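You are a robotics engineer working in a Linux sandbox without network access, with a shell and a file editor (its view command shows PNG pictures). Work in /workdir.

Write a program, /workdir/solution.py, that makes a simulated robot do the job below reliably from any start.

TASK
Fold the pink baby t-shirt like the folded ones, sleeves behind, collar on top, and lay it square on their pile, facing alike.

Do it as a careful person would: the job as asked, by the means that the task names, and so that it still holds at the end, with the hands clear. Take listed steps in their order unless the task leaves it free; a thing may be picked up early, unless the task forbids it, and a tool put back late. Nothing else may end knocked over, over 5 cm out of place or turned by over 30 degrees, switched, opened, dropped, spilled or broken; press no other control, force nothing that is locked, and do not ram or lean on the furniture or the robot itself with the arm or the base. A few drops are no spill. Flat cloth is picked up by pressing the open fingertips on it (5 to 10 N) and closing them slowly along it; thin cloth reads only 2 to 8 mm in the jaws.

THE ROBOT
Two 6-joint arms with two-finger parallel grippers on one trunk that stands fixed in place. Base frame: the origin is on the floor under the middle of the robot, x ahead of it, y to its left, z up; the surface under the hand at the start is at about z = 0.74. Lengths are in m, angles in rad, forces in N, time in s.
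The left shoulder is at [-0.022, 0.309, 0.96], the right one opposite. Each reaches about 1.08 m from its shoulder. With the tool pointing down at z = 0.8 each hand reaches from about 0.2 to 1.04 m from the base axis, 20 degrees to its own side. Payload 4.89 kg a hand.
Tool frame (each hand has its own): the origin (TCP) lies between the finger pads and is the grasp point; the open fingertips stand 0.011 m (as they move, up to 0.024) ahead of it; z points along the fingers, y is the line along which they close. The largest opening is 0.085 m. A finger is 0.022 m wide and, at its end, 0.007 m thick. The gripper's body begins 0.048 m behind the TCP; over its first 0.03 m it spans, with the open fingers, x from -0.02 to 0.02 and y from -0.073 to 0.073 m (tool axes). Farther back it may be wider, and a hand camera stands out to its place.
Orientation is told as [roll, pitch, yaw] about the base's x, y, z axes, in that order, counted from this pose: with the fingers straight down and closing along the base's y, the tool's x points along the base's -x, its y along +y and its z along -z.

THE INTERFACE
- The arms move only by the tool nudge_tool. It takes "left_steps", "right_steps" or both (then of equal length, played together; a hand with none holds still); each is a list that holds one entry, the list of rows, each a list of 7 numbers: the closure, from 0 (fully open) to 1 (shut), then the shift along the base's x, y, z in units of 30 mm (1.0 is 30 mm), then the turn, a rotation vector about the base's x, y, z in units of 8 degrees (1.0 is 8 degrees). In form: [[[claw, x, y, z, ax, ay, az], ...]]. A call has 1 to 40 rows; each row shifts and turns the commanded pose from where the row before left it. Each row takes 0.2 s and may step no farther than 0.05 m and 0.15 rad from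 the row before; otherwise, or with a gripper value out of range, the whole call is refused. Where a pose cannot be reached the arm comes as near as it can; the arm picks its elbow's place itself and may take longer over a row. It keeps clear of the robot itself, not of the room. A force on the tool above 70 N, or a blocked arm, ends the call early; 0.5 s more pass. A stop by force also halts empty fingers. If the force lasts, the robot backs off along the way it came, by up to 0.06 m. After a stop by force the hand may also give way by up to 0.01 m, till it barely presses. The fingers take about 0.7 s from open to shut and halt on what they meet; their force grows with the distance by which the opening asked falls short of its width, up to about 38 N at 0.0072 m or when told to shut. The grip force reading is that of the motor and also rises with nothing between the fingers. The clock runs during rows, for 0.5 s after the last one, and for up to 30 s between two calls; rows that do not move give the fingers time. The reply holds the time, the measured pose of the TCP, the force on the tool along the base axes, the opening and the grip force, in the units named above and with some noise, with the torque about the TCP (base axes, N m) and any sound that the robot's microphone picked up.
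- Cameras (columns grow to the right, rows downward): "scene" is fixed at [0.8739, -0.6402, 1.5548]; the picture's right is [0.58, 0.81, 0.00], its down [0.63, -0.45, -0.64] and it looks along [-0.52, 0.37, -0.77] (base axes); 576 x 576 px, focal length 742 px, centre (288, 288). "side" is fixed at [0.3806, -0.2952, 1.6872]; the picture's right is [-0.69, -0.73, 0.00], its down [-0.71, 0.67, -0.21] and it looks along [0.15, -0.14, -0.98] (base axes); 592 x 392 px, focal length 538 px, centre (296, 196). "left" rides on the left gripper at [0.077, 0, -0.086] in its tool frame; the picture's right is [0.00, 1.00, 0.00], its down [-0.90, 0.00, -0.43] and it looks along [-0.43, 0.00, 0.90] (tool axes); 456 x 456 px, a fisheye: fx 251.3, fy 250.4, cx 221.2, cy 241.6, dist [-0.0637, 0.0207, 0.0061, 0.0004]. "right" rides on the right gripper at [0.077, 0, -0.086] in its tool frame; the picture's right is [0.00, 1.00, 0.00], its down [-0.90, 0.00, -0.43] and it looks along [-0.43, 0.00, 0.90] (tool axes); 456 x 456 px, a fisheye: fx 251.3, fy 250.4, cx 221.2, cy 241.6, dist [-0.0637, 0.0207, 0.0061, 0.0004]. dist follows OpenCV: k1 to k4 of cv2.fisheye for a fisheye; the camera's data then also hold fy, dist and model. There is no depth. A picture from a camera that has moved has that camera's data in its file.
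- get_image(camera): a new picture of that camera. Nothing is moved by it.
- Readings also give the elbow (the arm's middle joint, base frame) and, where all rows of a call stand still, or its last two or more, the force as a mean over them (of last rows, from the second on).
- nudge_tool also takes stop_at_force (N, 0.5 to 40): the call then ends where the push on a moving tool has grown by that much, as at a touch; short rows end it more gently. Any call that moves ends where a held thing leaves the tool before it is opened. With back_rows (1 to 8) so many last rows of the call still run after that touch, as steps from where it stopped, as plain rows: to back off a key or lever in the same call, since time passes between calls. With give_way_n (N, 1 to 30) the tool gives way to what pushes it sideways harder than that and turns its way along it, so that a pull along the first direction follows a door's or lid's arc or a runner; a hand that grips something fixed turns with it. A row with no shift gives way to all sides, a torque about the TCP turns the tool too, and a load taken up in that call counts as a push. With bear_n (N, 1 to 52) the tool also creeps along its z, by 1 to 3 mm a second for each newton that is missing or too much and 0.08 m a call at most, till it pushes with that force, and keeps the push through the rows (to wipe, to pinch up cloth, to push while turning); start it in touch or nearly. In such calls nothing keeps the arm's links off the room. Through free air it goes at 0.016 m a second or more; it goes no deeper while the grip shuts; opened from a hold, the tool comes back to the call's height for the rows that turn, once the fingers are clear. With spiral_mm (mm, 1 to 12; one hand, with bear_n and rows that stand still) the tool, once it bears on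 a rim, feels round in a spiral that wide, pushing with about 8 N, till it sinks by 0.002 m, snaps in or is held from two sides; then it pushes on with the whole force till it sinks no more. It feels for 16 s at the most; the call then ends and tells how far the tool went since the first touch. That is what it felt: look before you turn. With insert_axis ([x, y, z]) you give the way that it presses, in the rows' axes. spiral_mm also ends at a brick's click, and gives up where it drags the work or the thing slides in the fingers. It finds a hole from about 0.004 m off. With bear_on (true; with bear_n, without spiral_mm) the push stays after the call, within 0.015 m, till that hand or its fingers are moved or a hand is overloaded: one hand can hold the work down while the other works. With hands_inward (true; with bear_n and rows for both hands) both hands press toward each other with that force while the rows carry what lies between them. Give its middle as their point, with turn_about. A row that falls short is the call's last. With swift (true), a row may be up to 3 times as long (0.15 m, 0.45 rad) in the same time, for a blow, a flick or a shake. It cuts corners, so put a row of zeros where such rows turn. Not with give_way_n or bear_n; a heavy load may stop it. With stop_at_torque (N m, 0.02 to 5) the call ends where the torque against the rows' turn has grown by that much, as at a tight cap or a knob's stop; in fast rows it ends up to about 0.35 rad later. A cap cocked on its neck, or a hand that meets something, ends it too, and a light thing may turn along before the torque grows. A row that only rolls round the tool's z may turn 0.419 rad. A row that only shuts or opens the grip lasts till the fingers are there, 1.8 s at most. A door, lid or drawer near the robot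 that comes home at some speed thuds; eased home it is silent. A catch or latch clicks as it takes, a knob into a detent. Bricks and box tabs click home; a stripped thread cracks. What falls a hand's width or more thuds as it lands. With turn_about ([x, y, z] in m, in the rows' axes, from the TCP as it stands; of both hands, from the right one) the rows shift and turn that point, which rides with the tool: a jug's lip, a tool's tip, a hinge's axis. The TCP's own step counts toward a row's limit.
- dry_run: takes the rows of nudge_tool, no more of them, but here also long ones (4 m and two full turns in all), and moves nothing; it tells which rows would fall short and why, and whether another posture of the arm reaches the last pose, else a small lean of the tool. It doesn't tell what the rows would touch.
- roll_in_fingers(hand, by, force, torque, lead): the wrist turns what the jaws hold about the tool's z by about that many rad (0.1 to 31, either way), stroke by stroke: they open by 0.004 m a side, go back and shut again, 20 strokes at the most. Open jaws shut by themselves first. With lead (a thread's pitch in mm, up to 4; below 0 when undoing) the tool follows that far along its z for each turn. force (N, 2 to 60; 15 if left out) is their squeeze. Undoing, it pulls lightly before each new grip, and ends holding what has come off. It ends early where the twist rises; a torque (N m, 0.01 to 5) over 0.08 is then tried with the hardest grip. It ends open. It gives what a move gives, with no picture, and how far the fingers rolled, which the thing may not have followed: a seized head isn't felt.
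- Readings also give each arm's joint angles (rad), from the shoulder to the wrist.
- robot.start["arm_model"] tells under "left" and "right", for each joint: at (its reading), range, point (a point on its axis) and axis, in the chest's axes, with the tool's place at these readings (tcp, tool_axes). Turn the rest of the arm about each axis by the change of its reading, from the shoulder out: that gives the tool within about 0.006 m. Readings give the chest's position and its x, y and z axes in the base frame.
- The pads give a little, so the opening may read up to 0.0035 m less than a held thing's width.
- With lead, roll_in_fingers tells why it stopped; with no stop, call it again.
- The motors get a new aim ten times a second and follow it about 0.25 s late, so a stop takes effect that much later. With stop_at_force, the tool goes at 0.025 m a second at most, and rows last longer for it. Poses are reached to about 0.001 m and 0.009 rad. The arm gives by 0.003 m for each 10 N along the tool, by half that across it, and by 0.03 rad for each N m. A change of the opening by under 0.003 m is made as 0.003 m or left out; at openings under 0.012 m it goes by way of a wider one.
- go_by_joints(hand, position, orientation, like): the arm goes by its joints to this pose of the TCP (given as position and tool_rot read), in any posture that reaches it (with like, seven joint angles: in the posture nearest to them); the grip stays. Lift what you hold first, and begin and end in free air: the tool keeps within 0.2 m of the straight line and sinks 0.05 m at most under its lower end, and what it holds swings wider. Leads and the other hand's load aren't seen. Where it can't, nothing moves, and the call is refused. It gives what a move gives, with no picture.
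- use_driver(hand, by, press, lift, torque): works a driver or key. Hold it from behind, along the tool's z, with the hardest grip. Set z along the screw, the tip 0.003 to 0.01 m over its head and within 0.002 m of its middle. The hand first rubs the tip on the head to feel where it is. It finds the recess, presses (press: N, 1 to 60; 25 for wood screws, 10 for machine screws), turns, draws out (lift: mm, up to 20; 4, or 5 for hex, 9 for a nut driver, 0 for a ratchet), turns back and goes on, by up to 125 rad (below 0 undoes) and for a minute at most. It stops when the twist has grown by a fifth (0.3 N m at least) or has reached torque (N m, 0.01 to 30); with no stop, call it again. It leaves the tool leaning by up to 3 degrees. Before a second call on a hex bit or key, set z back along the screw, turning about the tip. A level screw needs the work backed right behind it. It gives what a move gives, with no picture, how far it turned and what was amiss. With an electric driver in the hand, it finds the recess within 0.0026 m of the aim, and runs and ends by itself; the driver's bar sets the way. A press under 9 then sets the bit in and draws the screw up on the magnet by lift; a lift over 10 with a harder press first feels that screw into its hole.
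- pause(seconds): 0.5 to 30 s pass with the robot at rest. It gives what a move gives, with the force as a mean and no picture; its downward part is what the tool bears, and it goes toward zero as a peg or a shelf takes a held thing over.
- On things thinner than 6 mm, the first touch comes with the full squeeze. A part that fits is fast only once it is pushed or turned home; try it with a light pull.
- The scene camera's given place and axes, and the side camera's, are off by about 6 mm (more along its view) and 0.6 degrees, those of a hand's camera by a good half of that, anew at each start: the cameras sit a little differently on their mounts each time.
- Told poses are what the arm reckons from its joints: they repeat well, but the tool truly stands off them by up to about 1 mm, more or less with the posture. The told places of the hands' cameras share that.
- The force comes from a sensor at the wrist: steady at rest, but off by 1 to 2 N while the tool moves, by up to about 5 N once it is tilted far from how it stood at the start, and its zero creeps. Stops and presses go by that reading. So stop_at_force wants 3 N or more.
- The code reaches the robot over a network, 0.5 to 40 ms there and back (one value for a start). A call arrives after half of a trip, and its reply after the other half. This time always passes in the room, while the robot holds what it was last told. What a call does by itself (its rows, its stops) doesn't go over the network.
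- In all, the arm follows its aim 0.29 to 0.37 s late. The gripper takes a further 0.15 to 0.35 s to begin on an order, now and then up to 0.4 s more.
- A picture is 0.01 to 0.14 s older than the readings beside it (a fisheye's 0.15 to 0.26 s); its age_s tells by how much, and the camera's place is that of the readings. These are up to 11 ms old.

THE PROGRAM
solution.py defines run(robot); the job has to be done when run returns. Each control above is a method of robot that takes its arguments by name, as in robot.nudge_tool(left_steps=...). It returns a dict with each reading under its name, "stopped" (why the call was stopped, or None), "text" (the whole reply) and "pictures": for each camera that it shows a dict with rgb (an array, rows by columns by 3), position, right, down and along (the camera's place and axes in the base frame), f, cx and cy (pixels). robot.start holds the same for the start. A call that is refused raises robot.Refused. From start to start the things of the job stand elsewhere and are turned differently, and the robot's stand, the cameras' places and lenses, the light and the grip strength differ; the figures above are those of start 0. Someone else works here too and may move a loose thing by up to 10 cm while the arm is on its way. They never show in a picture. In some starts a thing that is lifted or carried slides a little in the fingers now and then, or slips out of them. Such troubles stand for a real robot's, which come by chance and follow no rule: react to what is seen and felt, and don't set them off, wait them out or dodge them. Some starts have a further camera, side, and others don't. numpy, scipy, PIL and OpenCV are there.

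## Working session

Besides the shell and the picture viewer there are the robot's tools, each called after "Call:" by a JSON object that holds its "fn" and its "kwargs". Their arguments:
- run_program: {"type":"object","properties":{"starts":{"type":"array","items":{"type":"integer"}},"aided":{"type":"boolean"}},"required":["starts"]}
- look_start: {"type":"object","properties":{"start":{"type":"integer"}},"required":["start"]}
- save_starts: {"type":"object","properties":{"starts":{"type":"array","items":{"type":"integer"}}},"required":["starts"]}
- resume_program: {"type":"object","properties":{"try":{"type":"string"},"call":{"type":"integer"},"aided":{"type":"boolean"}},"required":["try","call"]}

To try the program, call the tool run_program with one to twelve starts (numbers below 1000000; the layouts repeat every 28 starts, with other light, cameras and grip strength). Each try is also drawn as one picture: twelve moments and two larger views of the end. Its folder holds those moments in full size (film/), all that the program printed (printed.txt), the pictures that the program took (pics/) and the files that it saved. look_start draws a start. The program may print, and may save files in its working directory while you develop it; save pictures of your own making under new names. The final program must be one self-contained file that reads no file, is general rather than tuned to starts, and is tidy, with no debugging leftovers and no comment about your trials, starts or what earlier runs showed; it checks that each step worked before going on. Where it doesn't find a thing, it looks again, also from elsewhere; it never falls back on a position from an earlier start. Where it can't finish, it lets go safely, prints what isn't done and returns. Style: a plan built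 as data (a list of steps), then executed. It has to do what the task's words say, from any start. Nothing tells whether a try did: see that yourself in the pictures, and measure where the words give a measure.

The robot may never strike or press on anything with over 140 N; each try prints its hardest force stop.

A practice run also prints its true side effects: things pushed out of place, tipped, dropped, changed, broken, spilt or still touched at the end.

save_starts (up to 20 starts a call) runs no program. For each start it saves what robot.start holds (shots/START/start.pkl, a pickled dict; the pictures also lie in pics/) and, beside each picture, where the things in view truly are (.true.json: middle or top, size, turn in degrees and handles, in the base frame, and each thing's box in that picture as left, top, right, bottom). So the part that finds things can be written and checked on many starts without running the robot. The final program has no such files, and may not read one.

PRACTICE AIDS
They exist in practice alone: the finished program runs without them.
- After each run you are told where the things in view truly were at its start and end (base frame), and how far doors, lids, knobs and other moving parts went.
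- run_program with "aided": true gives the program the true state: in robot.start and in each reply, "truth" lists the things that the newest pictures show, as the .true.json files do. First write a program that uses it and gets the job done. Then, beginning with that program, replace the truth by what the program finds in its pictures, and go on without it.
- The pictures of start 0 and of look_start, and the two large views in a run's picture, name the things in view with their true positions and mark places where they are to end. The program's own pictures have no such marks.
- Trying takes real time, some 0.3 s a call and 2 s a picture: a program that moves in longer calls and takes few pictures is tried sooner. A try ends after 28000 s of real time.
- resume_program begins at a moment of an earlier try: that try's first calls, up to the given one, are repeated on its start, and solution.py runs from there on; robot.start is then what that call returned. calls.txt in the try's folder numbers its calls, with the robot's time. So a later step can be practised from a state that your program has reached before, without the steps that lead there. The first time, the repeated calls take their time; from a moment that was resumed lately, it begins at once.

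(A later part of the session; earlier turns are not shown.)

```bash
cd /workdir && ls && wc -l src/*.py && cat src/a_head.py src/b_arm.py src/c_move.py
```

```text
base.py
base_old.py
common.py
ends.py
lib0.py
mk.sh
pics
rows.py
runs
sc.py
sg.py
shots
solution.py
src
src_old
src_v2
start0
stats.py
tmp
view.py
   42 src/a_head.py
   92 src/b_arm.py
   97 src/c_move.py
  118 src/d_see.py
   25 src/debug.py
  104 src/e_shape.py
  104 src/f_plan.py
  161 src/g_route.py
  169 src/h_job.py
  912 total
"""Fold the pink baby t-shirt and lay it on the pile of folded ones.

Every fold is made by gravity: both hands pinch the cloth on the line of the
fold, lift it till it hangs, and lay it down so that the flap ends underneath.
Before and after each step the shirt is seen from above with a hand camera.
"""
from collections import namedtuple
from itertools import product

import cv2
import numpy as np
from scipy import ndimage
from scipy.optimize import least_squares
from scipy.spatial.transform import Rotation

HANDS = ("left", "right")
SIDE = {"left": 1.0, "right": -1.0}
TABLE_Z = 0.74


class Trouble(Exception):
    """A step did not go as it should."""


def unit(angle):
    return np.stack([np.cos(angle), np.sin(angle)], -1)


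def left_of(v):
    return np.stack([-v[..., 1], v[..., 0]], -1)


def heading(v):
    return np.arctan2(v[..., 1], v[..., 0])


def wrap(angle):
    return (angle + np.pi) % (2 * np.pi) - np.pi


def norm(v):
    return np.linalg.norm(v, axis=-1)


# ---------------------------------------------------------------- arm model
# A pose is [x, y, z, yaw, lean x, lean y]: the place of the shut fingertips,
# the turn about the vertical, and the angle by which the fingers point aside.

TIP = 0.024                       # shut fingertips ahead of the TCP
TIP_TO_WRIST = 0.266
UPPER_ARM, FOREARM, WRIST_LINK = 0.425, 0.392, 0.100
SHOULDER_OFFSET, WRIST_OFFSET = 0.138, 0.134
STRETCH = UPPER_ARM + FOREARM - 0.008
MOST_ROLL = 2.9
BASE = {h: np.array([0.06, 0.42 * SIDE[h], 0.96]) for h in HANDS}
PARK = {h: np.array([0.42, 0.42 * SIDE[h], 1.05, 0.0, 0.0, 0.0]) for h in HANDS}
UP = np.array([0.0, 0.0, 1.0])
FINGERS_DOWN = np.diag([-1.0, 1.0, -1.0])

# Balls that cover a hand: x, y, z from the fingertips in tool axes, radius.
HAND_BALLS = np.array([
    [0, 0, -0.030, 0.020], [0, 0.045, -0.090, 0.025], [0, -0.045, -0.090, 0.025],
    [0.077, 0, -0.110, 0.028], [-0.045, 0, -0.160, 0.028], [0, 0, -0.120, 0.042],
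    [0, 0, -0.170, 0.042], [0, 0, -0.220, 0.042], [0, 0, -0.266, 0.045], [0, 0, -0.300, 0.042]])


def pose_of(xy, z, yaw, lean=(0.0, 0.0)):
    return np.array([xy[0], xy[1], z, yaw, lean[0], lean[1]])


def turn_of(pose):
    """The turn of each pose away from 'fingers straight down'."""
    flat = np.reshape(pose, (-1, 6))
    lean = np.stack([flat[:, 5], -flat[:, 4], 0 * flat[:, 4]], -1)
    return Rotation.from_rotvec(lean) * Rotation.from_rotvec(flat[:, 3:4] * UP)


def axes_of(pose):
    return (turn_of(pose).as_matrix() @ FINGERS_DOWN).reshape(pose.shape[:-1] + (3, 3))


Posture = namedtuple("Posture", "axes wrist link inward ahead forearm_end spare roll")


def posture(hand, pose):
    """Where the wrist's joints stand, how much reach is to spare, and the last joint's angle."""
    axes = axes_of(pose)
    wrist = pose[..., :3] - TIP_TO_WRIST * axes[..., 2]
    out = (wrist - BASE[hand])[..., :2]
    swing = heading(out) + SIDE[hand] * np.arcsin(np.minimum(WRIST_OFFSET / norm(out), 1.0))
    ahead = np.stack([np.cos(swing), np.sin(swing), 0 * swing], -1)
    aside = np.cross(UP, ahead)
    link = np.cross(axes[..., 2], aside)
    link /= norm(link)[..., None]
    inward = -SIDE[hand] * aside
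    forearm_end = wrist - WRIST_LINK * link - WRIST_OFFSET * inward
    span = norm(forearm_end - BASE[hand])
    roll = np.arctan2(-(link * axes[..., 1]).sum(-1), -(link * axes[..., 0]).sum(-1))
    roll = pose[..., 3] - swing + wrap(roll - pose[..., 3] + swing)
    return Posture(axes, wrist, link, inward, ahead, forearm_end,
                   np.minimum(STRETCH - span, span - 0.22), roll)


def arm_balls(hand, pose):
    """Centres and radii of balls that cover the arm, those of the hand first."""
    p = posture(hand, pose)
    out = p.forearm_end - BASE[hand]
    span = np.clip(norm(out), 0.1, UPPER_ARM + FOREARM)
    rise = np.arctan2(out[..., 2], (out * p.ahead).sum(-1)) + np.arccos(
        np.clip((UPPER_ARM ** 2 + span ** 2 - FOREARM ** 2) / (2 * UPPER_ARM * span), -1, 1))
    elbow = BASE[hand] + UPPER_ARM * (np.cos(rise)[..., None] * p.ahead + np.sin(rise)[..., None] * UP)
    knuckle = p.wrist - WRIST_LINK * p.link
    shift = SHOULDER_OFFSET * p.inward
    bars = [(p.wrist, knuckle - 0.04 * p.link, 4, 0.045),
            (knuckle, p.forearm_end - 0.04 * p.inward, 4, 0.045),
            (p.forearm_end, elbow, 8, 0.047),
            (elbow + 1.2 * shift, BASE[hand] + shift, 6, 0.062)]
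    centres = [pose[..., :3] + p.axes @ ball[:3] for ball in HAND_BALLS]
    radii = list(HAND_BALLS[:, 3])
    for a, b, count, radius in bars:
        centres += [a + (b - a) * k for k in np.linspace(0, 1, count)]
        radii += [radius] * count
    return np.stack(centres, -2), np.array(radii)


def ball_gap(first, second):
    """The least distance between two sets of balls."""
    (a, ra), (b, rb) = first, second
    squares = (a ** 2).sum(-1)[..., :, None] + (b ** 2).sum(-1)[..., None, :] - 2 * a @ np.swapaxes(b, -1, -2)
    return (np.sqrt(np.maximum(squares, 0)) - ra[:, None] - rb).min((-1, -2))


def arm_gap(left, right):
    return ball_gap(arm_balls("left", left), arm_balls("right", right))


# ------------------------------------------------------------------- motion

ROW_SHIFT, ROW_TURN = 0.030, np.radians(8)     # the units of a row
MOST_TURN = 0.14                               # rad a row
FAST, CARRY, GENTLE = 0.048, 0.040, 0.022      # m a row

# A waypoint: the poses of both hands, the step of the rows that lead there, and rows of rest.
Way = namedtuple("Way", "left right step rest", defaults=(FAST, 0))


def rows_between(start, ways):
    """The poses of both hands, row by row: an array of rows by hands by 6."""
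    poses = [np.array(start)]
    for way in ways:
        a, b = poses[-1], np.array([way.left, way.right])
        turn = np.abs(b[:, 3] - a[:, 3]) + norm(b[:, 4:] - a[:, 4:])
        shift = norm(b[:, :3] - a[:, :3]) + TIP * norm(b[:, 4:] - a[:, 4:])
        count = int(np.ceil(max(shift.max() / way.step, turn.max() / MOST_TURN, 1)))
        poses += [a + (b - a) * k / count for k in range(1, count + 1)] + [b] * way.rest
    return np.array(poses)


class Hands:
    """The two arms, driven by waypoints."""

    def __init__(self, robot):
        self.robot = robot
        self.reading = robot.start
        self.claw = {h: 0.0 if self.opening(h) > 0.012 else 1.0 for h in HANDS}
        self.told = {}

    def opening(self, hand):
        return self.reading[hand + "_opening"]

    def pose(self, hand):
        turn = Rotation.from_euler("xyz", self.reading[hand + "_tool_rot"])
        fingers = turn.apply(-UP)
        lean = fingers[:2] / np.sinc(np.arccos(np.clip(-fingers[2], -1, 1)) / np.pi)
        yaw = (Rotation.from_rotvec([-lean[1], lean[0], 0]) * turn).as_rotvec()[2]
        tip = self.reading[hand + "_position"] + TIP * fingers
        pose = pose_of(tip, tip[2], yaw, lean)
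        roll = posture(hand, pose).roll
        pose[3] += wrap(roll) - roll
        return pose

    def poses(self):
        return np.array([self.pose(h) for h in HANDS])

    def call(self, rows, **options):
        steps = {h + "_steps": [np.round(r, 5).tolist()] for h, r in rows.items()}
        try:
            self.reading = self.robot.nudge_tool(**steps, **options)
        except self.robot.Refused as refusal:
            raise Trouble(f"a move was refused: {refusal}")
        DEBUG and debug_call(self, rows)

    def follow(self, ways):
        """Move both hands through the waypoints, and see that they have arrived."""
        poses = rows_between(self.poses(), ways)
        for first in range(0, len(poses) - 1, 40):
            part = poses[first:first + 41].copy()
            rows = {}
            for i, hand in enumerate(HANDS):
                if np.ptp(poses[:, i], axis=0).max() < 1e-3 and self.claw[hand] == self.told.get(hand):
                    continue
                turn = turn_of(part[:, i])
                tcp = part[:, i, :3] + TIP * turn.apply(UP)
                rows[hand] = np.column_stack([
                    np.full(len(part) - 1, self.claw[hand]), np.diff(tcp, axis=0) / ROW_SHIFT,
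                    (turn[1:] * turn[:-1].inv()).as_rotvec() / ROW_TURN])
            if rows:
                self.call(rows)
                self.told = dict(self.claw)
            if norm(self.poses()[:, :3] - part[-1, :, :3]).max() > 0.02:
                raise Trouble(f"the hands did not arrive ({self.reading['stopped']})")

    def grip(self, claw):
        self.call({hand: [[claw] + [0.0] * 6] for hand in HANDS})
        self.claw = dict.fromkeys(HANDS, claw)
        self.told = dict(self.claw)

    def pinch(self):
        """Press the fingertips on the cloth and close them slowly along it."""
        claws = [self.claw["left"]] * 3 + [0.7, 0.8, 0.9] + [1.0] * 4
        self.call({hand: [[claw, 0, 0, -0.002, 0, 0, 0] for claw in claws] for hand in HANDS}, bear_n=7)
        self.claw = dict.fromkeys(HANDS, 1.0)
        self.told = dict(self.claw)

    def check_hold(self):
        for hand in HANDS:
            if self.opening(hand) < 0.0007:
                raise Trouble(f"the {hand} hand holds no cloth")

    def picture(self, camera):
        return self.robot.get_image(camera=camera)["pictures"][camera]
```

```bash
cd /workdir && cat src/d_see.py src/e_shape.py
```

```text
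# ----------------------------------------------------------------- pictures


def project(picture, points):
    """The pixels at which a camera sees these points; negative where it doesn't."""
    rel = points - np.array(picture["position"])
    x, y, z = (rel @ np.array(picture[k]) for k in ("right", "down", "along"))
    r = np.hypot(x, y) + 1e-9
    angle = np.arctan2(r, z)
    if picture.get("model") == "fisheye":
        spread = angle * np.polyval(list(picture["dist"][::-1]) + [1.0], angle ** 2)
    else:
        spread = np.tan(np.minimum(angle, 1.0))
    pixels = np.stack([picture["cx"] + picture["f"] * spread * x / r,
                       picture["cy"] + picture.get("fy", picture["f"]) * spread * y / r], -1)
    return np.where(angle[..., None] < 0.95, pixels, -10.0).astype(np.float32)


class Grid:
    """A square of cells on the table; rows run along x, columns along y."""

    def __init__(self, centre, half, cell):
        self.cell = cell
        self.size = int(2 * half / cell)
        self.origin = np.array(centre[:2]) - half

    def places(self, cells):
        return self.origin + self.cell * np.asarray(cells)

    def all_places(self):
        return self.places(np.moveaxis(np.indices((self.size, self.size)), 0, -1))

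    def sample(self, image, places, outside=0.0):
        cells = np.moveaxis((places - self.origin) / self.cell, -1, 0)
        return ndimage.map_coordinates(np.asarray(image, np.float32), cells, order=1, cval=outside)


class TopView:
    """A picture redrawn as a map of the plane at height z."""

    def __init__(self, picture, grid, z):
        self.grid = grid
        places = grid.all_places()
        pixels = project(picture, np.dstack([places, np.full(places.shape[:2], z)]))
        rgb = cv2.GaussianBlur(picture["rgb"].astype(np.float32), (0, 0), 0.7)
        self.rgb = cv2.remap(rgb, pixels, None, cv2.INTER_LINEAR) + 1.0
        self.bright = self.rgb.mean(-1)
        self.red = np.log(self.rgb[..., 0] / self.rgb[..., 1])
        self.blue = np.log(self.rgb[..., 2] / self.rgb[..., 1])


def blobs(mask, cell, least):
    """The connected parts of a mask with at least that area, the largest first."""
    labels, count = ndimage.label(mask)
    areas = np.bincount(labels.ravel(), minlength=count + 1)[1:] * cell ** 2
    return [labels == k + 1 for k in np.argsort(-areas) if areas[k] >= least]


def plainly_pink(view):
    return (view.bright > 70) & (view.red > 0.17) & (view.red < 0.6) & (view.blue > -0.02) & (view.blue < view.red)


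def plainly_green(view):
    return (view.bright > 80) & (view.red < -0.05) & (view.blue < 0.03) & (view.blue > view.red - 0.03)


def plainly_wood(view):
    return (view.bright > 70) & (view.red > 0.0) & (view.red < 0.3) & (view.blue < -0.08) & (view.blue > -0.45)


def rough_place(pictures, test):
    """Where most pictures show a patch of the colour that passes the test."""
    grid = Grid((0.75, 0.0), 0.75, 0.005)
    votes = sum(ndimage.binary_opening(test(TopView(p, grid, TABLE_Z + 0.04)), iterations=2).astype(float)
                for p in pictures)
    votes = ndimage.uniform_filter(votes, 25)
    if votes.max() < 0.2:
        return None
    return grid.places(np.argwhere(blobs(votes > 0.7 * votes.max(), grid.cell, 0)[0]).mean(0))


def typical(image, mask):
    return np.median(image[mask]) if mask.any() else np.nan


def pink_cells(view):
    """The cells whose colour is nearer to the shirt's than to the table's."""
    tint = view.red + view.blue
    pink, wood = plainly_pink(view), plainly_wood(view)
    return ((tint > 0.5 * typical(tint, pink) + 0.5 * typical(tint, wood)) & (view.red < 0.7)
            & (view.red > 0.5 * typical(view.red, pink)) & (view.bright > 0.4 * typical(view.bright, pink)))


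def green_cells(view):
    """The cells whose colour is nearer to that of the pile's top than to the table's."""
    tint = view.blue - view.red
    green, wood = plainly_green(view), plainly_wood(view)
    return ((tint > 0.6 * typical(tint, green) + 0.4 * typical(tint, wood)) & (view.red < 0.08)
            & (view.bright > 0.5 * typical(view.bright, green)))


def table_cells(view):
    wood = plainly_wood(view)
    return ((np.hypot(view.red - typical(view.red, wood), view.blue - typical(view.blue, wood)) < 0.13)
            & (view.bright > 0.55 * typical(view.bright, wood)))


def top_height(pictures, place):
    """The height at which two pictures agree best about the pattern round a place."""
    grid = Grid(place, 0.05, 0.0015)
    heights = np.arange(TABLE_Z, TABLE_Z + 0.15, 0.002)
    scores = []
    for z in heights:
        views = [TopView(picture, grid, z).bright for picture in pictures]
        scores.append(np.corrcoef([(v - ndimage.gaussian_filter(v, 6)).ravel() for v in views])[0, 1])
    return heights[np.nanargmax(scores)]


# ------------------------------------------------------------------- shapes
# A frame lies on a garment: s runs from its lower edge toward the collar, n to the left of that.


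class Frame(namedtuple("Frame", "origin angle")):
    def at(self, s, n=0.0):
        ahead = unit(np.asarray(self.angle))
        return self.origin + np.asarray(s)[..., None] * ahead + np.asarray(n)[..., None] * left_of(ahead)

    def local(self, places):
        """s and n of these places."""
        ahead = unit(self.angle)
        return (places - self.origin) @ np.column_stack([ahead, left_of(ahead)])


def outline(*halves):
    """Points just outside and inside the edges of a shape, as rows of s, n and distance.

    Each half is a list of lines; the first lies left of the middle, the last right of it.
    """
    rows = []
    for side, half in ((1.0, halves[0]), (-1.0, halves[-1])):
        for line in half:
            line = np.array(line) * [1.0, side]
            for a, b in zip(line[:-1], line[1:]):
                count = int(np.ceil(norm(b - a) / 0.008))
                edge = a + (b - a) * (np.arange(count)[:, None] + 0.5) / count
                outward = side * left_of(b - a) / norm(b - a)
                rows += [np.column_stack([edge + d * outward, np.full(count, d)]) for d in (-0.003, 0.003)]
    return np.vstack(rows)


HALF_WIDTH = 0.1315
CUFF = np.vstack([outline([[(0, 0), (0, 0.040), (0.012, 0.040)]])]
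                 + [(s, n, 0.008) for s in (0.0, 0.003) for n in (-0.048, 0.048)])
HEM = outline([[(0, 0), (0, HALF_WIDTH), (0.08, HALF_WIDTH)]])
FLAT = outline([[(0, 0), (0, HALF_WIDTH), (0.16, HALF_WIDTH)],
                [(0.308, 0.115), (0.327, 0.075), (0.343, 0.050), (0.332, 0.030), (0.328, 0.0)]])
HALVED = outline([[(0, 0), (0, 0.125)], [(0.160, 0.090), (0.168, 0.050), (0.165, 0.0)]])
PACKET = outline([[(0, 0), (0.003, 0.052), (0.016, 0.069), (0.100, 0.080), (0.147, 0.077), (0.162, 0.062),
                   (0.170, 0.042), (0.163, 0.015), (0.163, 0)]])

Fit = namedtuple("Fit", "frame misfit")


class Silhouette:
    """The outline of a thing on a grid."""

    def __init__(self, mask, grid):
        self.grid = grid
        self.mask = mask
        gap = ndimage.distance_transform_edt(~self.mask) - ndimage.distance_transform_edt(self.mask)
        self.field = ndimage.gaussian_filter(gap - 0.5 * np.sign(gap), 1.0) * grid.cell
        self.area = self.mask.sum() * grid.cell ** 2
        self.centre = grid.places(np.argwhere(self.mask).mean(0))
        contours = cv2.findContours(self.mask.astype(np.uint8), cv2.RETR_EXTERNAL, cv2.CHAIN_APPROX_NONE)[0]
        self.rim = grid.places(max(contours, key=len)[::2, 0, ::-1])

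    def distance(self, places):
        """How far these places lie outside; negative inside."""
        return self.grid.sample(self.field, places, outside=0.1)

    def reach(self, place, direction):
        """How far it is from a place inside to the edge."""
        steps = np.arange(0.0, 0.4, 0.001)
        return steps[np.argmax(self.distance(place + steps[:, None] * direction) > 0)]

    def fits(self, shape, count=4):
        """The best ways to lay a shape on this outline, each at another place."""
        def errors(x):
            return self.distance(Frame(x[..., None, :2], x[..., 2:]).at(shape[:, 0], shape[:, 1])) - shape[:, 2]

        base = np.abs(shape[shape[:, 0] < 0.004, 1]).max()
        span = int(0.3 * base / self.grid.cell)
        chords = np.roll(self.rim, -span, 0) - np.roll(self.rim, span, 0)
        guesses = np.column_stack([self.rim, heading(left_of(chords))])
        costs = np.minimum(np.abs(errors(guesses)), 0.03).mean(-1)
        found = []
        while len(found) < count and np.isfinite(costs).any():
            guess = guesses[np.argmin(costs)]
            costs[norm(self.rim - guess[:2]) < base] = np.inf
            x = least_squares(errors, guess, loss="soft_l1", f_scale=0.003, x_scale=[1, 1, 5], diff_step=1e-4,
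                              max_nfev=20).x
            found.append(Fit(Frame(x[:2], wrap(x[2])), np.percentile(np.abs(errors(x)), 95)))
        return sorted(found, key=lambda fit: fit.misfit)


def largest_patch(cells, grid, least):
    """The outline of the largest patch of these cells, if it has at least that area."""
    patches = blobs(ndimage.binary_opening(cells, iterations=2), grid.cell, least)
    return Silhouette(ndimage.binary_fill_holes(patches[0]), grid) if patches else None


def free_room(pictures):
    """The part of the table that is bare or has just the shirt on it."""
    grid = Grid((0.75, 0.0), 0.8, 0.005)
    free = False
    for picture in pictures:
        view = TopView(picture, grid, TABLE_Z)
        shirt = ndimage.binary_dilation(ndimage.binary_opening(plainly_pink(view), iterations=2), iterations=4)
        free = free | ndimage.binary_opening(table_cells(view) | shirt, iterations=6)
    return Silhouette(ndimage.binary_closing(free, iterations=2), grid)
```

```bash
cd /workdir && cat src/f_plan.py src/g_route.py src/h_job.py src/debug.py mk.sh
```

```text
# --------------------------------------------------------------------- plan
# In each step both hands pinch the shirt, lift it and lay it down again, dragging it across
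# the line between them. Seen from the first grip to the second, they drag to the left.
#   find:  reads the hold off the shirt as it lies, or gives None where the step doesn't apply
#   grips: s and n of the two pinches on the shirt
#   lift:  how far along the drag from the pinch, and how high
#   lay:   how far along the drag from the end, and how high
#   goal:  where the shirt is laid: on free "table", "here", or on the "pile"
#   needs: s and n of corners of the room that it takes there
#   splay: how far the hands lean apart

Step = namedtuple("Step", "name find grips lift lay ends needs sides splays", defaults=(None, None, (1.0,), (0.0, 0.2)))

# places: of both pinches; outward: the heading of each pleat, away from the other hand;
# ends: s and n of both pinches once laid; side: -1 for the mirrored step; sense: -1 to turn the shirt over
Hold = namedtuple("Hold", "places outward ends frame side sense", defaults=(None, 1.0, 1.0))

Sight = namedtuple("Sight", "shirt print_place")


def plain_hold(step, frame, side=1.0):
    """The hold of a step on a shirt that lies just so."""
    grips, ends = (np.array(points)[::int(side)] * [1.0, side] for points in (step.grips, step.ends or step.grips))
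    places = frame.at(*grips.T)
    return Hold(places, heading(places - places[::-1]), ends, frame, side)


def set_in(shirt, place, direction, depth):
    """The place, shifted so that it lies that deep inside the edge in this direction."""
    inside = place - 0.02 * direction
    return place + np.clip(shirt.reach(inside, direction) - 0.02 - depth, -0.015, 0.015) * direction


def face_up_fit(sight, shape, tolerance, chest):
    """The frame of the shirt if it has this shape and shows its print on the chest."""
    for fit in sight.shirt.fits(shape):
        if (fit.misfit < tolerance and sight.print_place is not None
                and norm(fit.frame.at(chest) - sight.print_place) < 0.04):
            return fit.frame
    return None


def find_cuffs(step, sight):
    """A pinch at the upper end of each cuff, which is where the sleeve's edge runs on farther."""
    cuffs = [fit.frame for fit in sight.shirt.fits(CUFF, 6) if fit.misfit < 0.0035][:2]
    if len(cuffs) < 2:
        return None
    places = []
    for cuff in cuffs:
        along = np.linspace(0.015, 0.045, 7)
        side = min((1, -1), key=lambda k: np.abs(sight.shirt.distance(cuff.at(along, k * 0.040))).mean())
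        places.append(cuff.at(0.014, side * 0.024))
    order = np.argsort([-place[1] for place in places])
    return [Hold(np.array(places)[order], np.array([c.angle + np.pi for c in cuffs])[order], np.array(step.grips))]


def find_hem(step, sight):
    fit = sight.shirt.fits(HEM)[0]
    if fit.misfit > 0.012 or sight.shirt.area < 0.045:
        return None
    hold = plain_hold(step, fit.frame)
    places = [set_in(sight.shirt, set_in(sight.shirt, place, -unit(fit.frame.angle), 0.013), unit(outward), 0.017)
              for place, outward in zip(hold.places, hold.outward)]
    hold = hold._replace(places=np.array(places))
    if sight.print_place is None and sight.shirt.fits(FLAT)[0].misfit < 0.015:
        hold = hold._replace(ends=hold.ends[::-1], sense=-1.0)
    return [hold]


def find_middle(step, sight):
    frame = face_up_fit(sight, FLAT, 0.012, 0.22)
    return frame and [plain_hold(step, frame)]


def find_side(step, sight):
    frame = face_up_fit(sight, HALVED, 0.022, 0.06)
    if frame is None:
        return None
    frame = frame._replace(origin=frame.at(0.0, frame.local(sight.print_place)[1]))
    return [plain_hold(step, frame, side) for side in step.sides]


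def both_sides(corners):
    return corners + [(s, -n) for s, n in corners[::-1]]


PLAN = [
    Step("spread it by the cuffs", find_cuffs, grips=[(0.20, 0.188), (0.20, -0.188)],
         lift=[(0.0, 0.085), (0.0, 0.36)], lay=[(-0.27, 0.33), (-0.27, 0.236), (-0.07, 0.036), (0.0, 0.011)],
         needs=both_sides([(-0.03, 0.13), (0.2, 0.2), (0.23, 0.05)])),
    Step("lay it flat by the hem", find_hem, grips=[(0.013, -0.1135), (0.013, 0.1135)],
         lift=[(-0.03, 0.056), (-0.21, 0.37)], lay=[(-0.34, 0.37), (-0.34, 0.31), (-0.075, 0.046), (0.0, 0.011)],
         needs=both_sides([(0, 0.13), (0.1, 0.13), (0.19, 0.165), (0.243, 0.205), (0.34, 0.05)])),
    Step("fold the lower half behind", find_middle, grips=[(0.172, -0.105), (0.172, 0.105)], ends=[(0.015, -0.105), (0.015, 0.105)],
         lift=[(0.0, 0.06), (0.0, 0.25)], lay=[(-0.17, 0.23), (-0.163, 0.165), (-0.033, 0.035), (0.0, 0.008)],
         needs=both_sides([(0, 0.15), (0.075, 0.205), (0.175, 0.05)])),
    Step("fold the sleeves behind, onto the pile", find_side, grips=[(0.022, 0.075), (0.143, 0.075)], ends=[(0.022, 0.060), (0.143, 0.060)],
         lift=[(-0.015, 0.05), (-0.135, 0.33)],
         lay=[(0.015, 0.30), (0.0, 0.265), ((-0.12, -0.10), 0.195), ((-0.19, -0.16), 0.145), ((-0.125, -0.11), 0.118),
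              (-0.03, 0.035), (0.0, 0.016)],
         sides=(1.0, -1.0), splays=(0.2, 0.33, 0.0, 0.5)),
]


# ------------------------------------------------------------------- routes

Pile = namedtuple("Pile", "frame top")
PILE_LENGTH, PILE_WIDTH = 0.175, 0.16

# The poses of both hands (an array of waypoints by hands by 6) over the pinch, at it, through
# the lift and the carry, through the lay, and clear above its end.
Route = namedtuple("Route", "cost poses")
HOVER = 0.07
CARRY_POINTS = 2


def off_pile(pile, places):
    """How far these places lie beside the pile."""
    rel = places - pile.frame.at(PILE_LENGTH / 2)
    ahead = unit(pile.frame.angle)
    return np.hypot(np.maximum(np.abs(rel @ ahead) - PILE_LENGTH / 2, 0),
                    np.maximum(np.abs(rel @ left_of(ahead)) - PILE_WIDTH / 2, 0))


def is_clear(hand, poses, pile):
    """Whether the arm reaches all these poses without touching the table or the pile."""
    stance = posture(hand, poses)
    centres, radii = arm_balls(hand, poses)
    ground = np.full(centres.shape[:-1], TABLE_Z)
    if pile:
        ground[off_pile(pile, centres[..., :2]) < radii + 0.01] = pile.top
    return bool(stance.spare.min() > 0.004 and np.abs(stance.roll).max() < MOST_ROLL
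                and (centres[..., 2] - radii > ground + 0.002).all())


def within_reach(hand, poses, toward, most):
    """Each pose, leant just so far toward that side that the arm reaches it, and by how much."""
    amounts = np.linspace(0, 1, 15)[:, None] * most * np.ones(len(poses))
    tried = np.repeat(poses[None], len(amounts), 0)
    tried[..., 4:] += amounts[..., None] * toward
    pick = (posture(hand, tried).spare > 0.012).argmax(0), np.arange(len(poses))
    return tried[pick], amounts[pick]


def track(step, hold, target, surface):
    """The places, heights and pleat headings of both pinches, waypoint by waypoint."""
    def shifted(places, path, sense):
        line = places[1] - places[0]
        return [places + sense * np.reshape(u, (-1, 1))[::int(hold.side)] * left_of(line) / norm(line) for u, _ in path]

    ends = target.at(hold.ends[:, 0], hold.ends[:, 1])
    if hold.frame:
        ends += (ends - ends[::-1]) * (norm(np.diff(hold.places, axis=0)) / norm(np.diff(ends, axis=0)) - 1) / 2
    lift = [(0.0, HOVER), (0.0, 0.005)] + step.lift
    lay = step.lay + [(step.lay[-1][0] + 0.005, 0.08)]
    before, after = shifted(hold.places, lift, 1.0), shifted(ends, lay, hold.sense)
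    lines = before[-1][1] - before[-1][0], ends[1] - ends[0]
    turn = wrap(heading(lines[1]) - heading(lines[0]))
    shares = np.linspace(0, 1, CARRY_POINTS + 2)[1:-1]
    between = [(1 - k) * before[-1].mean(0) + k * after[0].mean(0) + np.outer([-0.5, 0.5], unit(
        heading(lines[0]) + k * turn)) * ((1 - k) * norm(lines[0]) + k * norm(lines[1])) for k in shares]
    low, high = TABLE_Z + np.array([z for _, z in lift]), surface + np.array([z for _, z in lay])
    heights = np.concatenate([low, low[-1] + shares * (high[0] - low[-1]), high])
    turns = turn + wrap(heading(ends - ends[::-1]) - turn - hold.outward)
    progress = np.concatenate([np.zeros(len(lift)), shares, np.ones(len(lay))])
    return np.array(before + between + after), heights, hold.outward + progress[:, None] * turns


def hand_routes(hand, places, heights, outward, splay, pile):
    """The ways for one hand to follow a track, with its camera on the outer or the inner side."""
    radial = unit(heading(places - BASE[hand][:2]))
    toward, most = radial.copy(), np.where(heights > heights[-2] + 0.05, 1.15, 0.7)
    toward[:2] = unit(outward[0]) * np.sign(unit(outward[0]) @ radial[0])
    most[:2] = 0.55
    poses = np.column_stack([places, heights, outward, -splay * unit(outward)])
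    poses, leans = within_reach(hand, poses, toward, most)
    poses[:2, 4:] = poses[np.argmax(leans[:2]), 4:]
    poses[-2, 2] += 0.02 * abs(poses[-2, 4:] @ left_of(unit(outward[-2])))
    cost = 3 * norm(poses[1, 4:]) ** 2 + 2 * leans[-2] ** 2 + (leans ** 2).mean()
    routes = []
    for camera_inside in (0, 1):
        poses = poses + [0, 0, 0, np.pi, 0, 0]
        roll = posture(hand, poses).roll.mean()
        poses[:, 3] += wrap(roll) - roll
        if is_clear(hand, poses, pile):
            routes.append(Route(cost + 0.03 * camera_inside + 0.02 * abs(wrap(roll)), poses))
    return routes


def best_route(step, hold, target, pile):
    """The easiest way for the two hands to do a step, or None."""
    places, heights, outward = track(step, hold, target, TABLE_Z if step.needs else pile.top)
    routes = []
    for order in ((0, 1), (1, 0)):
        line = places[:, order[0]] - places[:, order[1]]
        if (line[:, 1] < -0.6 * norm(line)).any():
            continue
        options = {hand: [] for hand in HANDS}
        for splay in step.splays:
            for hand, k in zip(HANDS, order):
                options[hand] += [(route, arm_balls(hand, route.poses))
                                  for route in hand_routes(hand, places[:, k], heights, outward[:, k], splay, pile)]
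            if not (options["left"] or options["right"]):
                break
            for (left, a), (right, b) in product(options["left"], options["right"]):
                gap = ball_gap(a, b).min()
                if gap > 0.02:
                    routes.append(Route(left.cost + right.cost + 5 * max(0.045 - gap, 0),
                                        np.stack([left.poses, right.poses], 1)))
            if routes:
                break
    return min(routes, key=lambda route: route.cost, default=None)


def free_places(step, side, room, pile):
    """For each direction, a few frames near both arms where the laid shirt has room, and what each costs."""
    corners = np.array(step.needs + step.needs[:1]) * [1.0, side]
    rim = np.vstack([np.linspace(a, b, 5)[:-1] for a, b in zip(corners[:-1], corners[1:])] + [corners.mean(0)])
    centres = room.grid.all_places()[::4, ::4].reshape(-1, 2)
    centres = centres[room.distance(centres) < -0.06]
    far = sum(np.maximum(norm(centres - BASE[h][:2]) - 0.6, 0) ** 2 for h in HANDS)
    for angle in np.radians(np.arange(-180, 180, 15)):
        origins = centres - rim[-1, 0] * unit(angle) - rim[-1, 1] * left_of(unit(angle))
        points = Frame(origins[:, None], angle).at(rim[:, 0], rim[:, 1])
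        slack = np.minimum(-room.distance(points), off_pile(pile, points) - 0.01).min(-1)
        crowding = (np.maximum(0.03 - slack, 0) / 0.03) ** 2
        rank = np.where(slack > -0.008, crowding + 5 * far, np.inf)
        for _ in range(4):
            best = np.argmin(rank)
            if np.isfinite(rank[best]):
                yield Frame(origins[best], angle), crowding[best]
            rank[norm(centres - centres[best]) < 0.04] = np.inf


def cost_ahead(step, frame, pile):
    """What a step costs if the shirt lies so."""
    routes = [best_route(step, plain_hold(step, frame, side), frame if step.needs else pile.frame, pile)
              for side in step.sides]
    return min((route.cost for route in routes if route), default=100.0)


def choose_route(number, holds, room, pile):
    """The route for a step and the frame where it lays the shirt, picked with the next step in mind."""
    step, options = PLAN[number], []
    for hold in holds:
        for target, cost in free_places(step, hold.side, room, pile) if step.needs else [(pile.frame, 0.0)]:
            route = best_route(step, hold, target, pile)
            if route and step.needs:
                cost += cost_ahead(PLAN[number + 1], target, pile)
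                if hold.frame:
                    cost += 0.1 * abs(wrap(target.angle - hold.frame.angle))
            if route:
                options.append((cost + route.cost, route, target))
    for cost, route, target in sorted(options, key=lambda option: option[0]):
        if is_safe(rows_between(route.poses[0], [Way(*poses) for poses in route.poses[1:]]), pile):
            DEBUG and debug_route(step, cost, route, target)
            return route, target
    raise Trouble(f"the arms have no way to {step.name}")


def is_safe(rows, pile):
    return (all(is_clear(hand, rows[:, i], pile) for i, hand in enumerate(HANDS))
            and arm_gap(rows[:, 0], rows[:, 1]).min() > 0.008)


# ---------------------------------------------------------------------- job

OPEN, READY, RELEASE, SHUT = 0.0, 0.58, 0.65, 1.0
CAMERA_UP, CAMERA_BACK = 0.11, 0.077      # a hand's camera, from the fingertips
CELL = 0.0015
MOST_STEPS = 16


class Job:
    def __init__(self, robot):
        self.hands = Hands(robot)
        self.fixed_cameras = [name for name in robot.start["pictures"] if name not in HANDS]
        self.overview = list(robot.start["pictures"].values())
        self.survey = []
        self.pile = None

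    def travel(self, left, right, rest=0):
        """Take the empty hands to these poses by a way on which they touch nothing."""
        start = self.hands.poses()
        goal = Way(left, right, FAST, rest)
        high = [pose_of(p, max(p[2], 0.95), p[3], p[4:]) for p in (left, right)]
        high = [within_reach(h, p[None], unit(heading(p[:2] - BASE[h][:2])), 1.0)[0][0] for h, p in zip(HANDS, high)]
        for ways in ([], [Way(*high)], [Way(start[0], PARK["right"]), Way(left, PARK["right"])],
                     [Way(PARK["left"], start[1]), Way(PARK["left"], right)],
                     [Way(PARK["left"], start[1]), Way(PARK["left"], PARK["right"]), Way(*high)],
                     [Way(start[0], PARK["right"]), Way(PARK["left"], PARK["right"]), Way(*high)]):
            if is_safe(rows_between(start, ways + [goal])[2:], self.pile):
                return self.hands.follow(ways + [goal])
        raise Trouble("the arms have no free way")

    def look(self, place, z, height, aside=0.0):
        """A picture of a place from that far above, taken by the nearer hand."""
        hand = min(HANDS, key=lambda h: norm(place - BASE[h][:2]) - 0.1 * SIDE[h] * (z > TABLE_Z))
        ahead = unit(heading(place - BASE[hand][:2]))
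        for back in np.arange(0.0, 0.4, 0.01):
            pose = pose_of(place + (CAMERA_BACK - 0.03 - back) * ahead + aside * left_of(ahead),
                           z + height - CAMERA_UP, heading(ahead))
            if posture(hand, pose).spare > 0.015:
                break
        self.hands.claw = dict.fromkeys(HANDS, OPEN)
        self.travel(*(pose if h == hand else PARK[h] for h in HANDS), rest=2)
        return self.hands.picture(hand)

    def search(self, what, test, see, place):
        """Look at a place; if the thing is not there, look for it with all cameras and from elsewhere."""
        for lookout in (None, (0.65, -0.25), (0.65, 0.25), (0.85, 0.0), None):
            for _ in range(3):
                if place is None:
                    break
                found, centre = see(place)
                if found and norm(centre - place) < 0.06:
                    return found
                place = centre
            pictures = [self.look(np.array(lookout), TABLE_Z, 0.46)] if lookout else []
            place = rough_place(pictures + [self.hands.picture(name) for name in self.fixed_cameras], test)
        raise Trouble(f"{what} is not to be seen")

    def see_shirt(self, place):
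        picture = self.look(place, TABLE_Z, 0.45)
        self.survey = self.survey[:2] + [picture]
        view = TopView(picture, Grid(place, 0.36, CELL), TABLE_Z + 0.006)
        cells = pink_cells(view)
        shirt = largest_patch(ndimage.binary_closing(cells, iterations=3), view.grid, 0.012)
        if shirt is None:
            return None, None
        white = ndimage.binary_erosion(shirt.mask, iterations=5) & ~cells & (view.bright > typical(view.bright, cells))
        print_place = view.grid.places(np.argwhere(white).mean(0)) if white.sum() * CELL ** 2 > 1e-4 else None
        DEBUG and debug_sight(view, shirt, white)
        return Sight(shirt, print_place), shirt.centre

    def see_pile(self, place):
        picture = self.look(place, TABLE_Z + 0.06, 0.36)
        top = self.pile.top if self.pile else TABLE_Z + 0.06
        shape = self.pile_shape(picture, place, top)
        if shape is None:
            return None, None
        if self.pile is None:
            self.survey = [picture, self.look(shape.centre, TABLE_Z + 0.06, 0.36, aside=-0.12)]
            top = top_height(self.survey, shape.centre)
            shape = self.pile_shape(picture, place, top)
        fit = shape.fits(PACKET)[0]
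        DEBUG and log('PILE', np.round(fit.frame.at(0.087), 4), round(np.degrees(fit.frame.angle), 1), top, fit.misfit)
        return Pile(fit.frame, top) if fit.misfit < 0.012 else None, shape.centre

    @staticmethod
    def pile_shape(picture, place, top):
        view = TopView(picture, Grid(place, 0.25, CELL), top - 0.008)
        return largest_patch(green_cells(view), view.grid, 0.012)

    def lies_as_seen(self, shirt, poses):
        """Whether the hands, hovering over their pinches, still see the cloth where it was."""
        for hand, pose in zip(HANDS, poses):
            picture = self.hands.picture(hand)
            view = TopView(picture, Grid(pose, 0.12, 0.002), TABLE_Z + 0.006)
            places = view.grid.all_places()
            depth = shirt.distance(places)
            near = (norm(places - pose[:2]) < 0.045) & (view.bright > 60) & (np.abs(depth) > 0.006)
            wrong = (pink_cells(view) != (depth < 0))[near].mean()
            DEBUG and log('   hover', hand, round(wrong, 3))
            if wrong > 0.15:
                return False
        return True

    def perform(self, step, route, shirt):
        """Pinch, lift, carry, lay and let go."""
        hands = self.hands
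        poses = route.poses
        first_lay = len(poses) - 1 - len(step.lay)
        hands.claw = dict.fromkeys(HANDS, READY)
        self.travel(*poses[0], rest=1)
        if not self.lies_as_seen(shirt, poses[0]):
            raise Trouble("the shirt has been moved")
        hands.follow([Way(*poses[1], GENTLE)])
        hands.pinch()
        hands.check_hold()
        hands.follow([Way(*p, CARRY) for p in poses[2:first_lay]] + [Way(*poses[first_lay], CARRY, 3)])
        DEBUG and hands.picture('scene')
        hands.check_hold()
        hands.follow([Way(*p, GENTLE) for p in poses[first_lay + 1:-1]])
        hands.grip(RELEASE)
        hands.follow([Way(*poses[-1], CARRY)])

    def let_go(self):
        """Put down whatever the hands hold, and lift them clear."""
        hands = self.hands
        if hands.claw["left"] == SHUT:
            hands.grip(RELEASE)
        poses = hands.poses()
        poses[:, 2] = np.maximum(poses[:, 2], TABLE_Z + 0.09)
        hands.follow([Way(*poses)])

    def work(self):
        self.pile = self.search("the pile", plainly_green, self.see_pile, rough_place(self.overview, plainly_green))
        place = rough_place(self.overview, plainly_pink)
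        room = None
        number = 0
        for _ in range(MOST_STEPS):
            if not PLAN[number].needs:
                self.pile = self.search("the pile", plainly_green, self.see_pile, self.pile.frame.at(PILE_LENGTH / 2))
            sight = self.search("the shirt", plainly_pink, self.see_shirt, place)
            room = room or free_room(self.survey)
            step = PLAN[number]
            holds = step.find(step, sight)
            if not holds:
                raise Trouble(f"the shirt does not lie so that I can {step.name}")
            route, target = choose_route(number, holds, room, self.pile)
            try:
                self.perform(step, route, sight.shirt)
            except Trouble as trouble:
                log(trouble)
                self.let_go()
                continue
            place = target.at(*np.mean(step.needs or [(0, 0)], 0))
            number += 1
            if number == len(PLAN):
                self.look(self.pile.frame.at(PILE_LENGTH / 2), self.pile.top, 0.36)
                self.travel(PARK["left"], PARK["right"])
                DEBUG and self.hands.picture('scene')
                return


def run(robot):
    job = Job(robot)
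    try:
        job.work()
    except Trouble as trouble:
        print(f"Not done: {trouble}.")


import time as _time, builtins as _b
DEBUG = True
_T0 = _time.time()
def log(*a):
    with open('log.txt', 'a') as f: _b.print(*a, file=f)
def debug_call(hands, rows):
    L = hands.reading
    n = len(next(iter(rows.values())))
    log(f"   call {n} rows t={L['time_s']} wall={_time.time()-_T0:.0f}", *[f"| {h[0]} {np.round(hands.pose(h),3).tolist()} F={L[h+'_contact_force']} o={L[h+'_opening']}" for h in HANDS], L['stopped'] or '')
    if L['stopped'] or 'short' in L['text']: log('   TEXT', [l for l in L['text'].split('\n') if 'short' in l or 'stop' in l])
def debug_route(step, cost, route, target):
    log(f"ROUTE {step.name}: cost {cost:.2f} own {route.cost:.2f} target {np.round(target.origin,3)} {np.degrees(target.angle):.0f}",
        'lean pinch', np.round(np.degrees(norm(route.poses[1,:,4:]))), 'max', np.round(np.degrees(norm(route.poses[:,:,4:]).max(0))), 'end', np.round(np.degrees(norm(route.poses[-2,:,4:]))),
        'gap %.3f' % arm_gap(route.poses[:,0], route.poses[:,1]).min())
_N=[0]
def debug_sight(view, shirt, white):
    from PIL import Image
    im=np.clip(view.rgb,0,255).astype('u1')
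    for q in shirt.rim: im[tuple(np.round((q-shirt.grid.origin)/shirt.grid.cell).astype(int))]=(0,0,0)
    _N[0]+=1
    Image.fromarray(im[::-1,::-1]).save(f'sight{_N[0]:02d}.png')
    log('SIGHT',_N[0],'centre',np.round(shirt.centre,3),'area %.4f white %.5f'%(shirt.area,white.sum()*shirt.grid.cell**2),
        *['%s %.1f (%.3f %.3f %.0f)'%(k,1000*f.misfit,*f.frame.origin,np.degrees(f.frame.angle)) for k,sh in dict(hem=HEM,flat=FLAT,half=HALVED).items() for f in shirt.fits(sh)[:1] if f.misfit<0.03])
#!/bin/bash
cd /workdir && cat src/[a-z]_*.py src/debug.py > base.py
```

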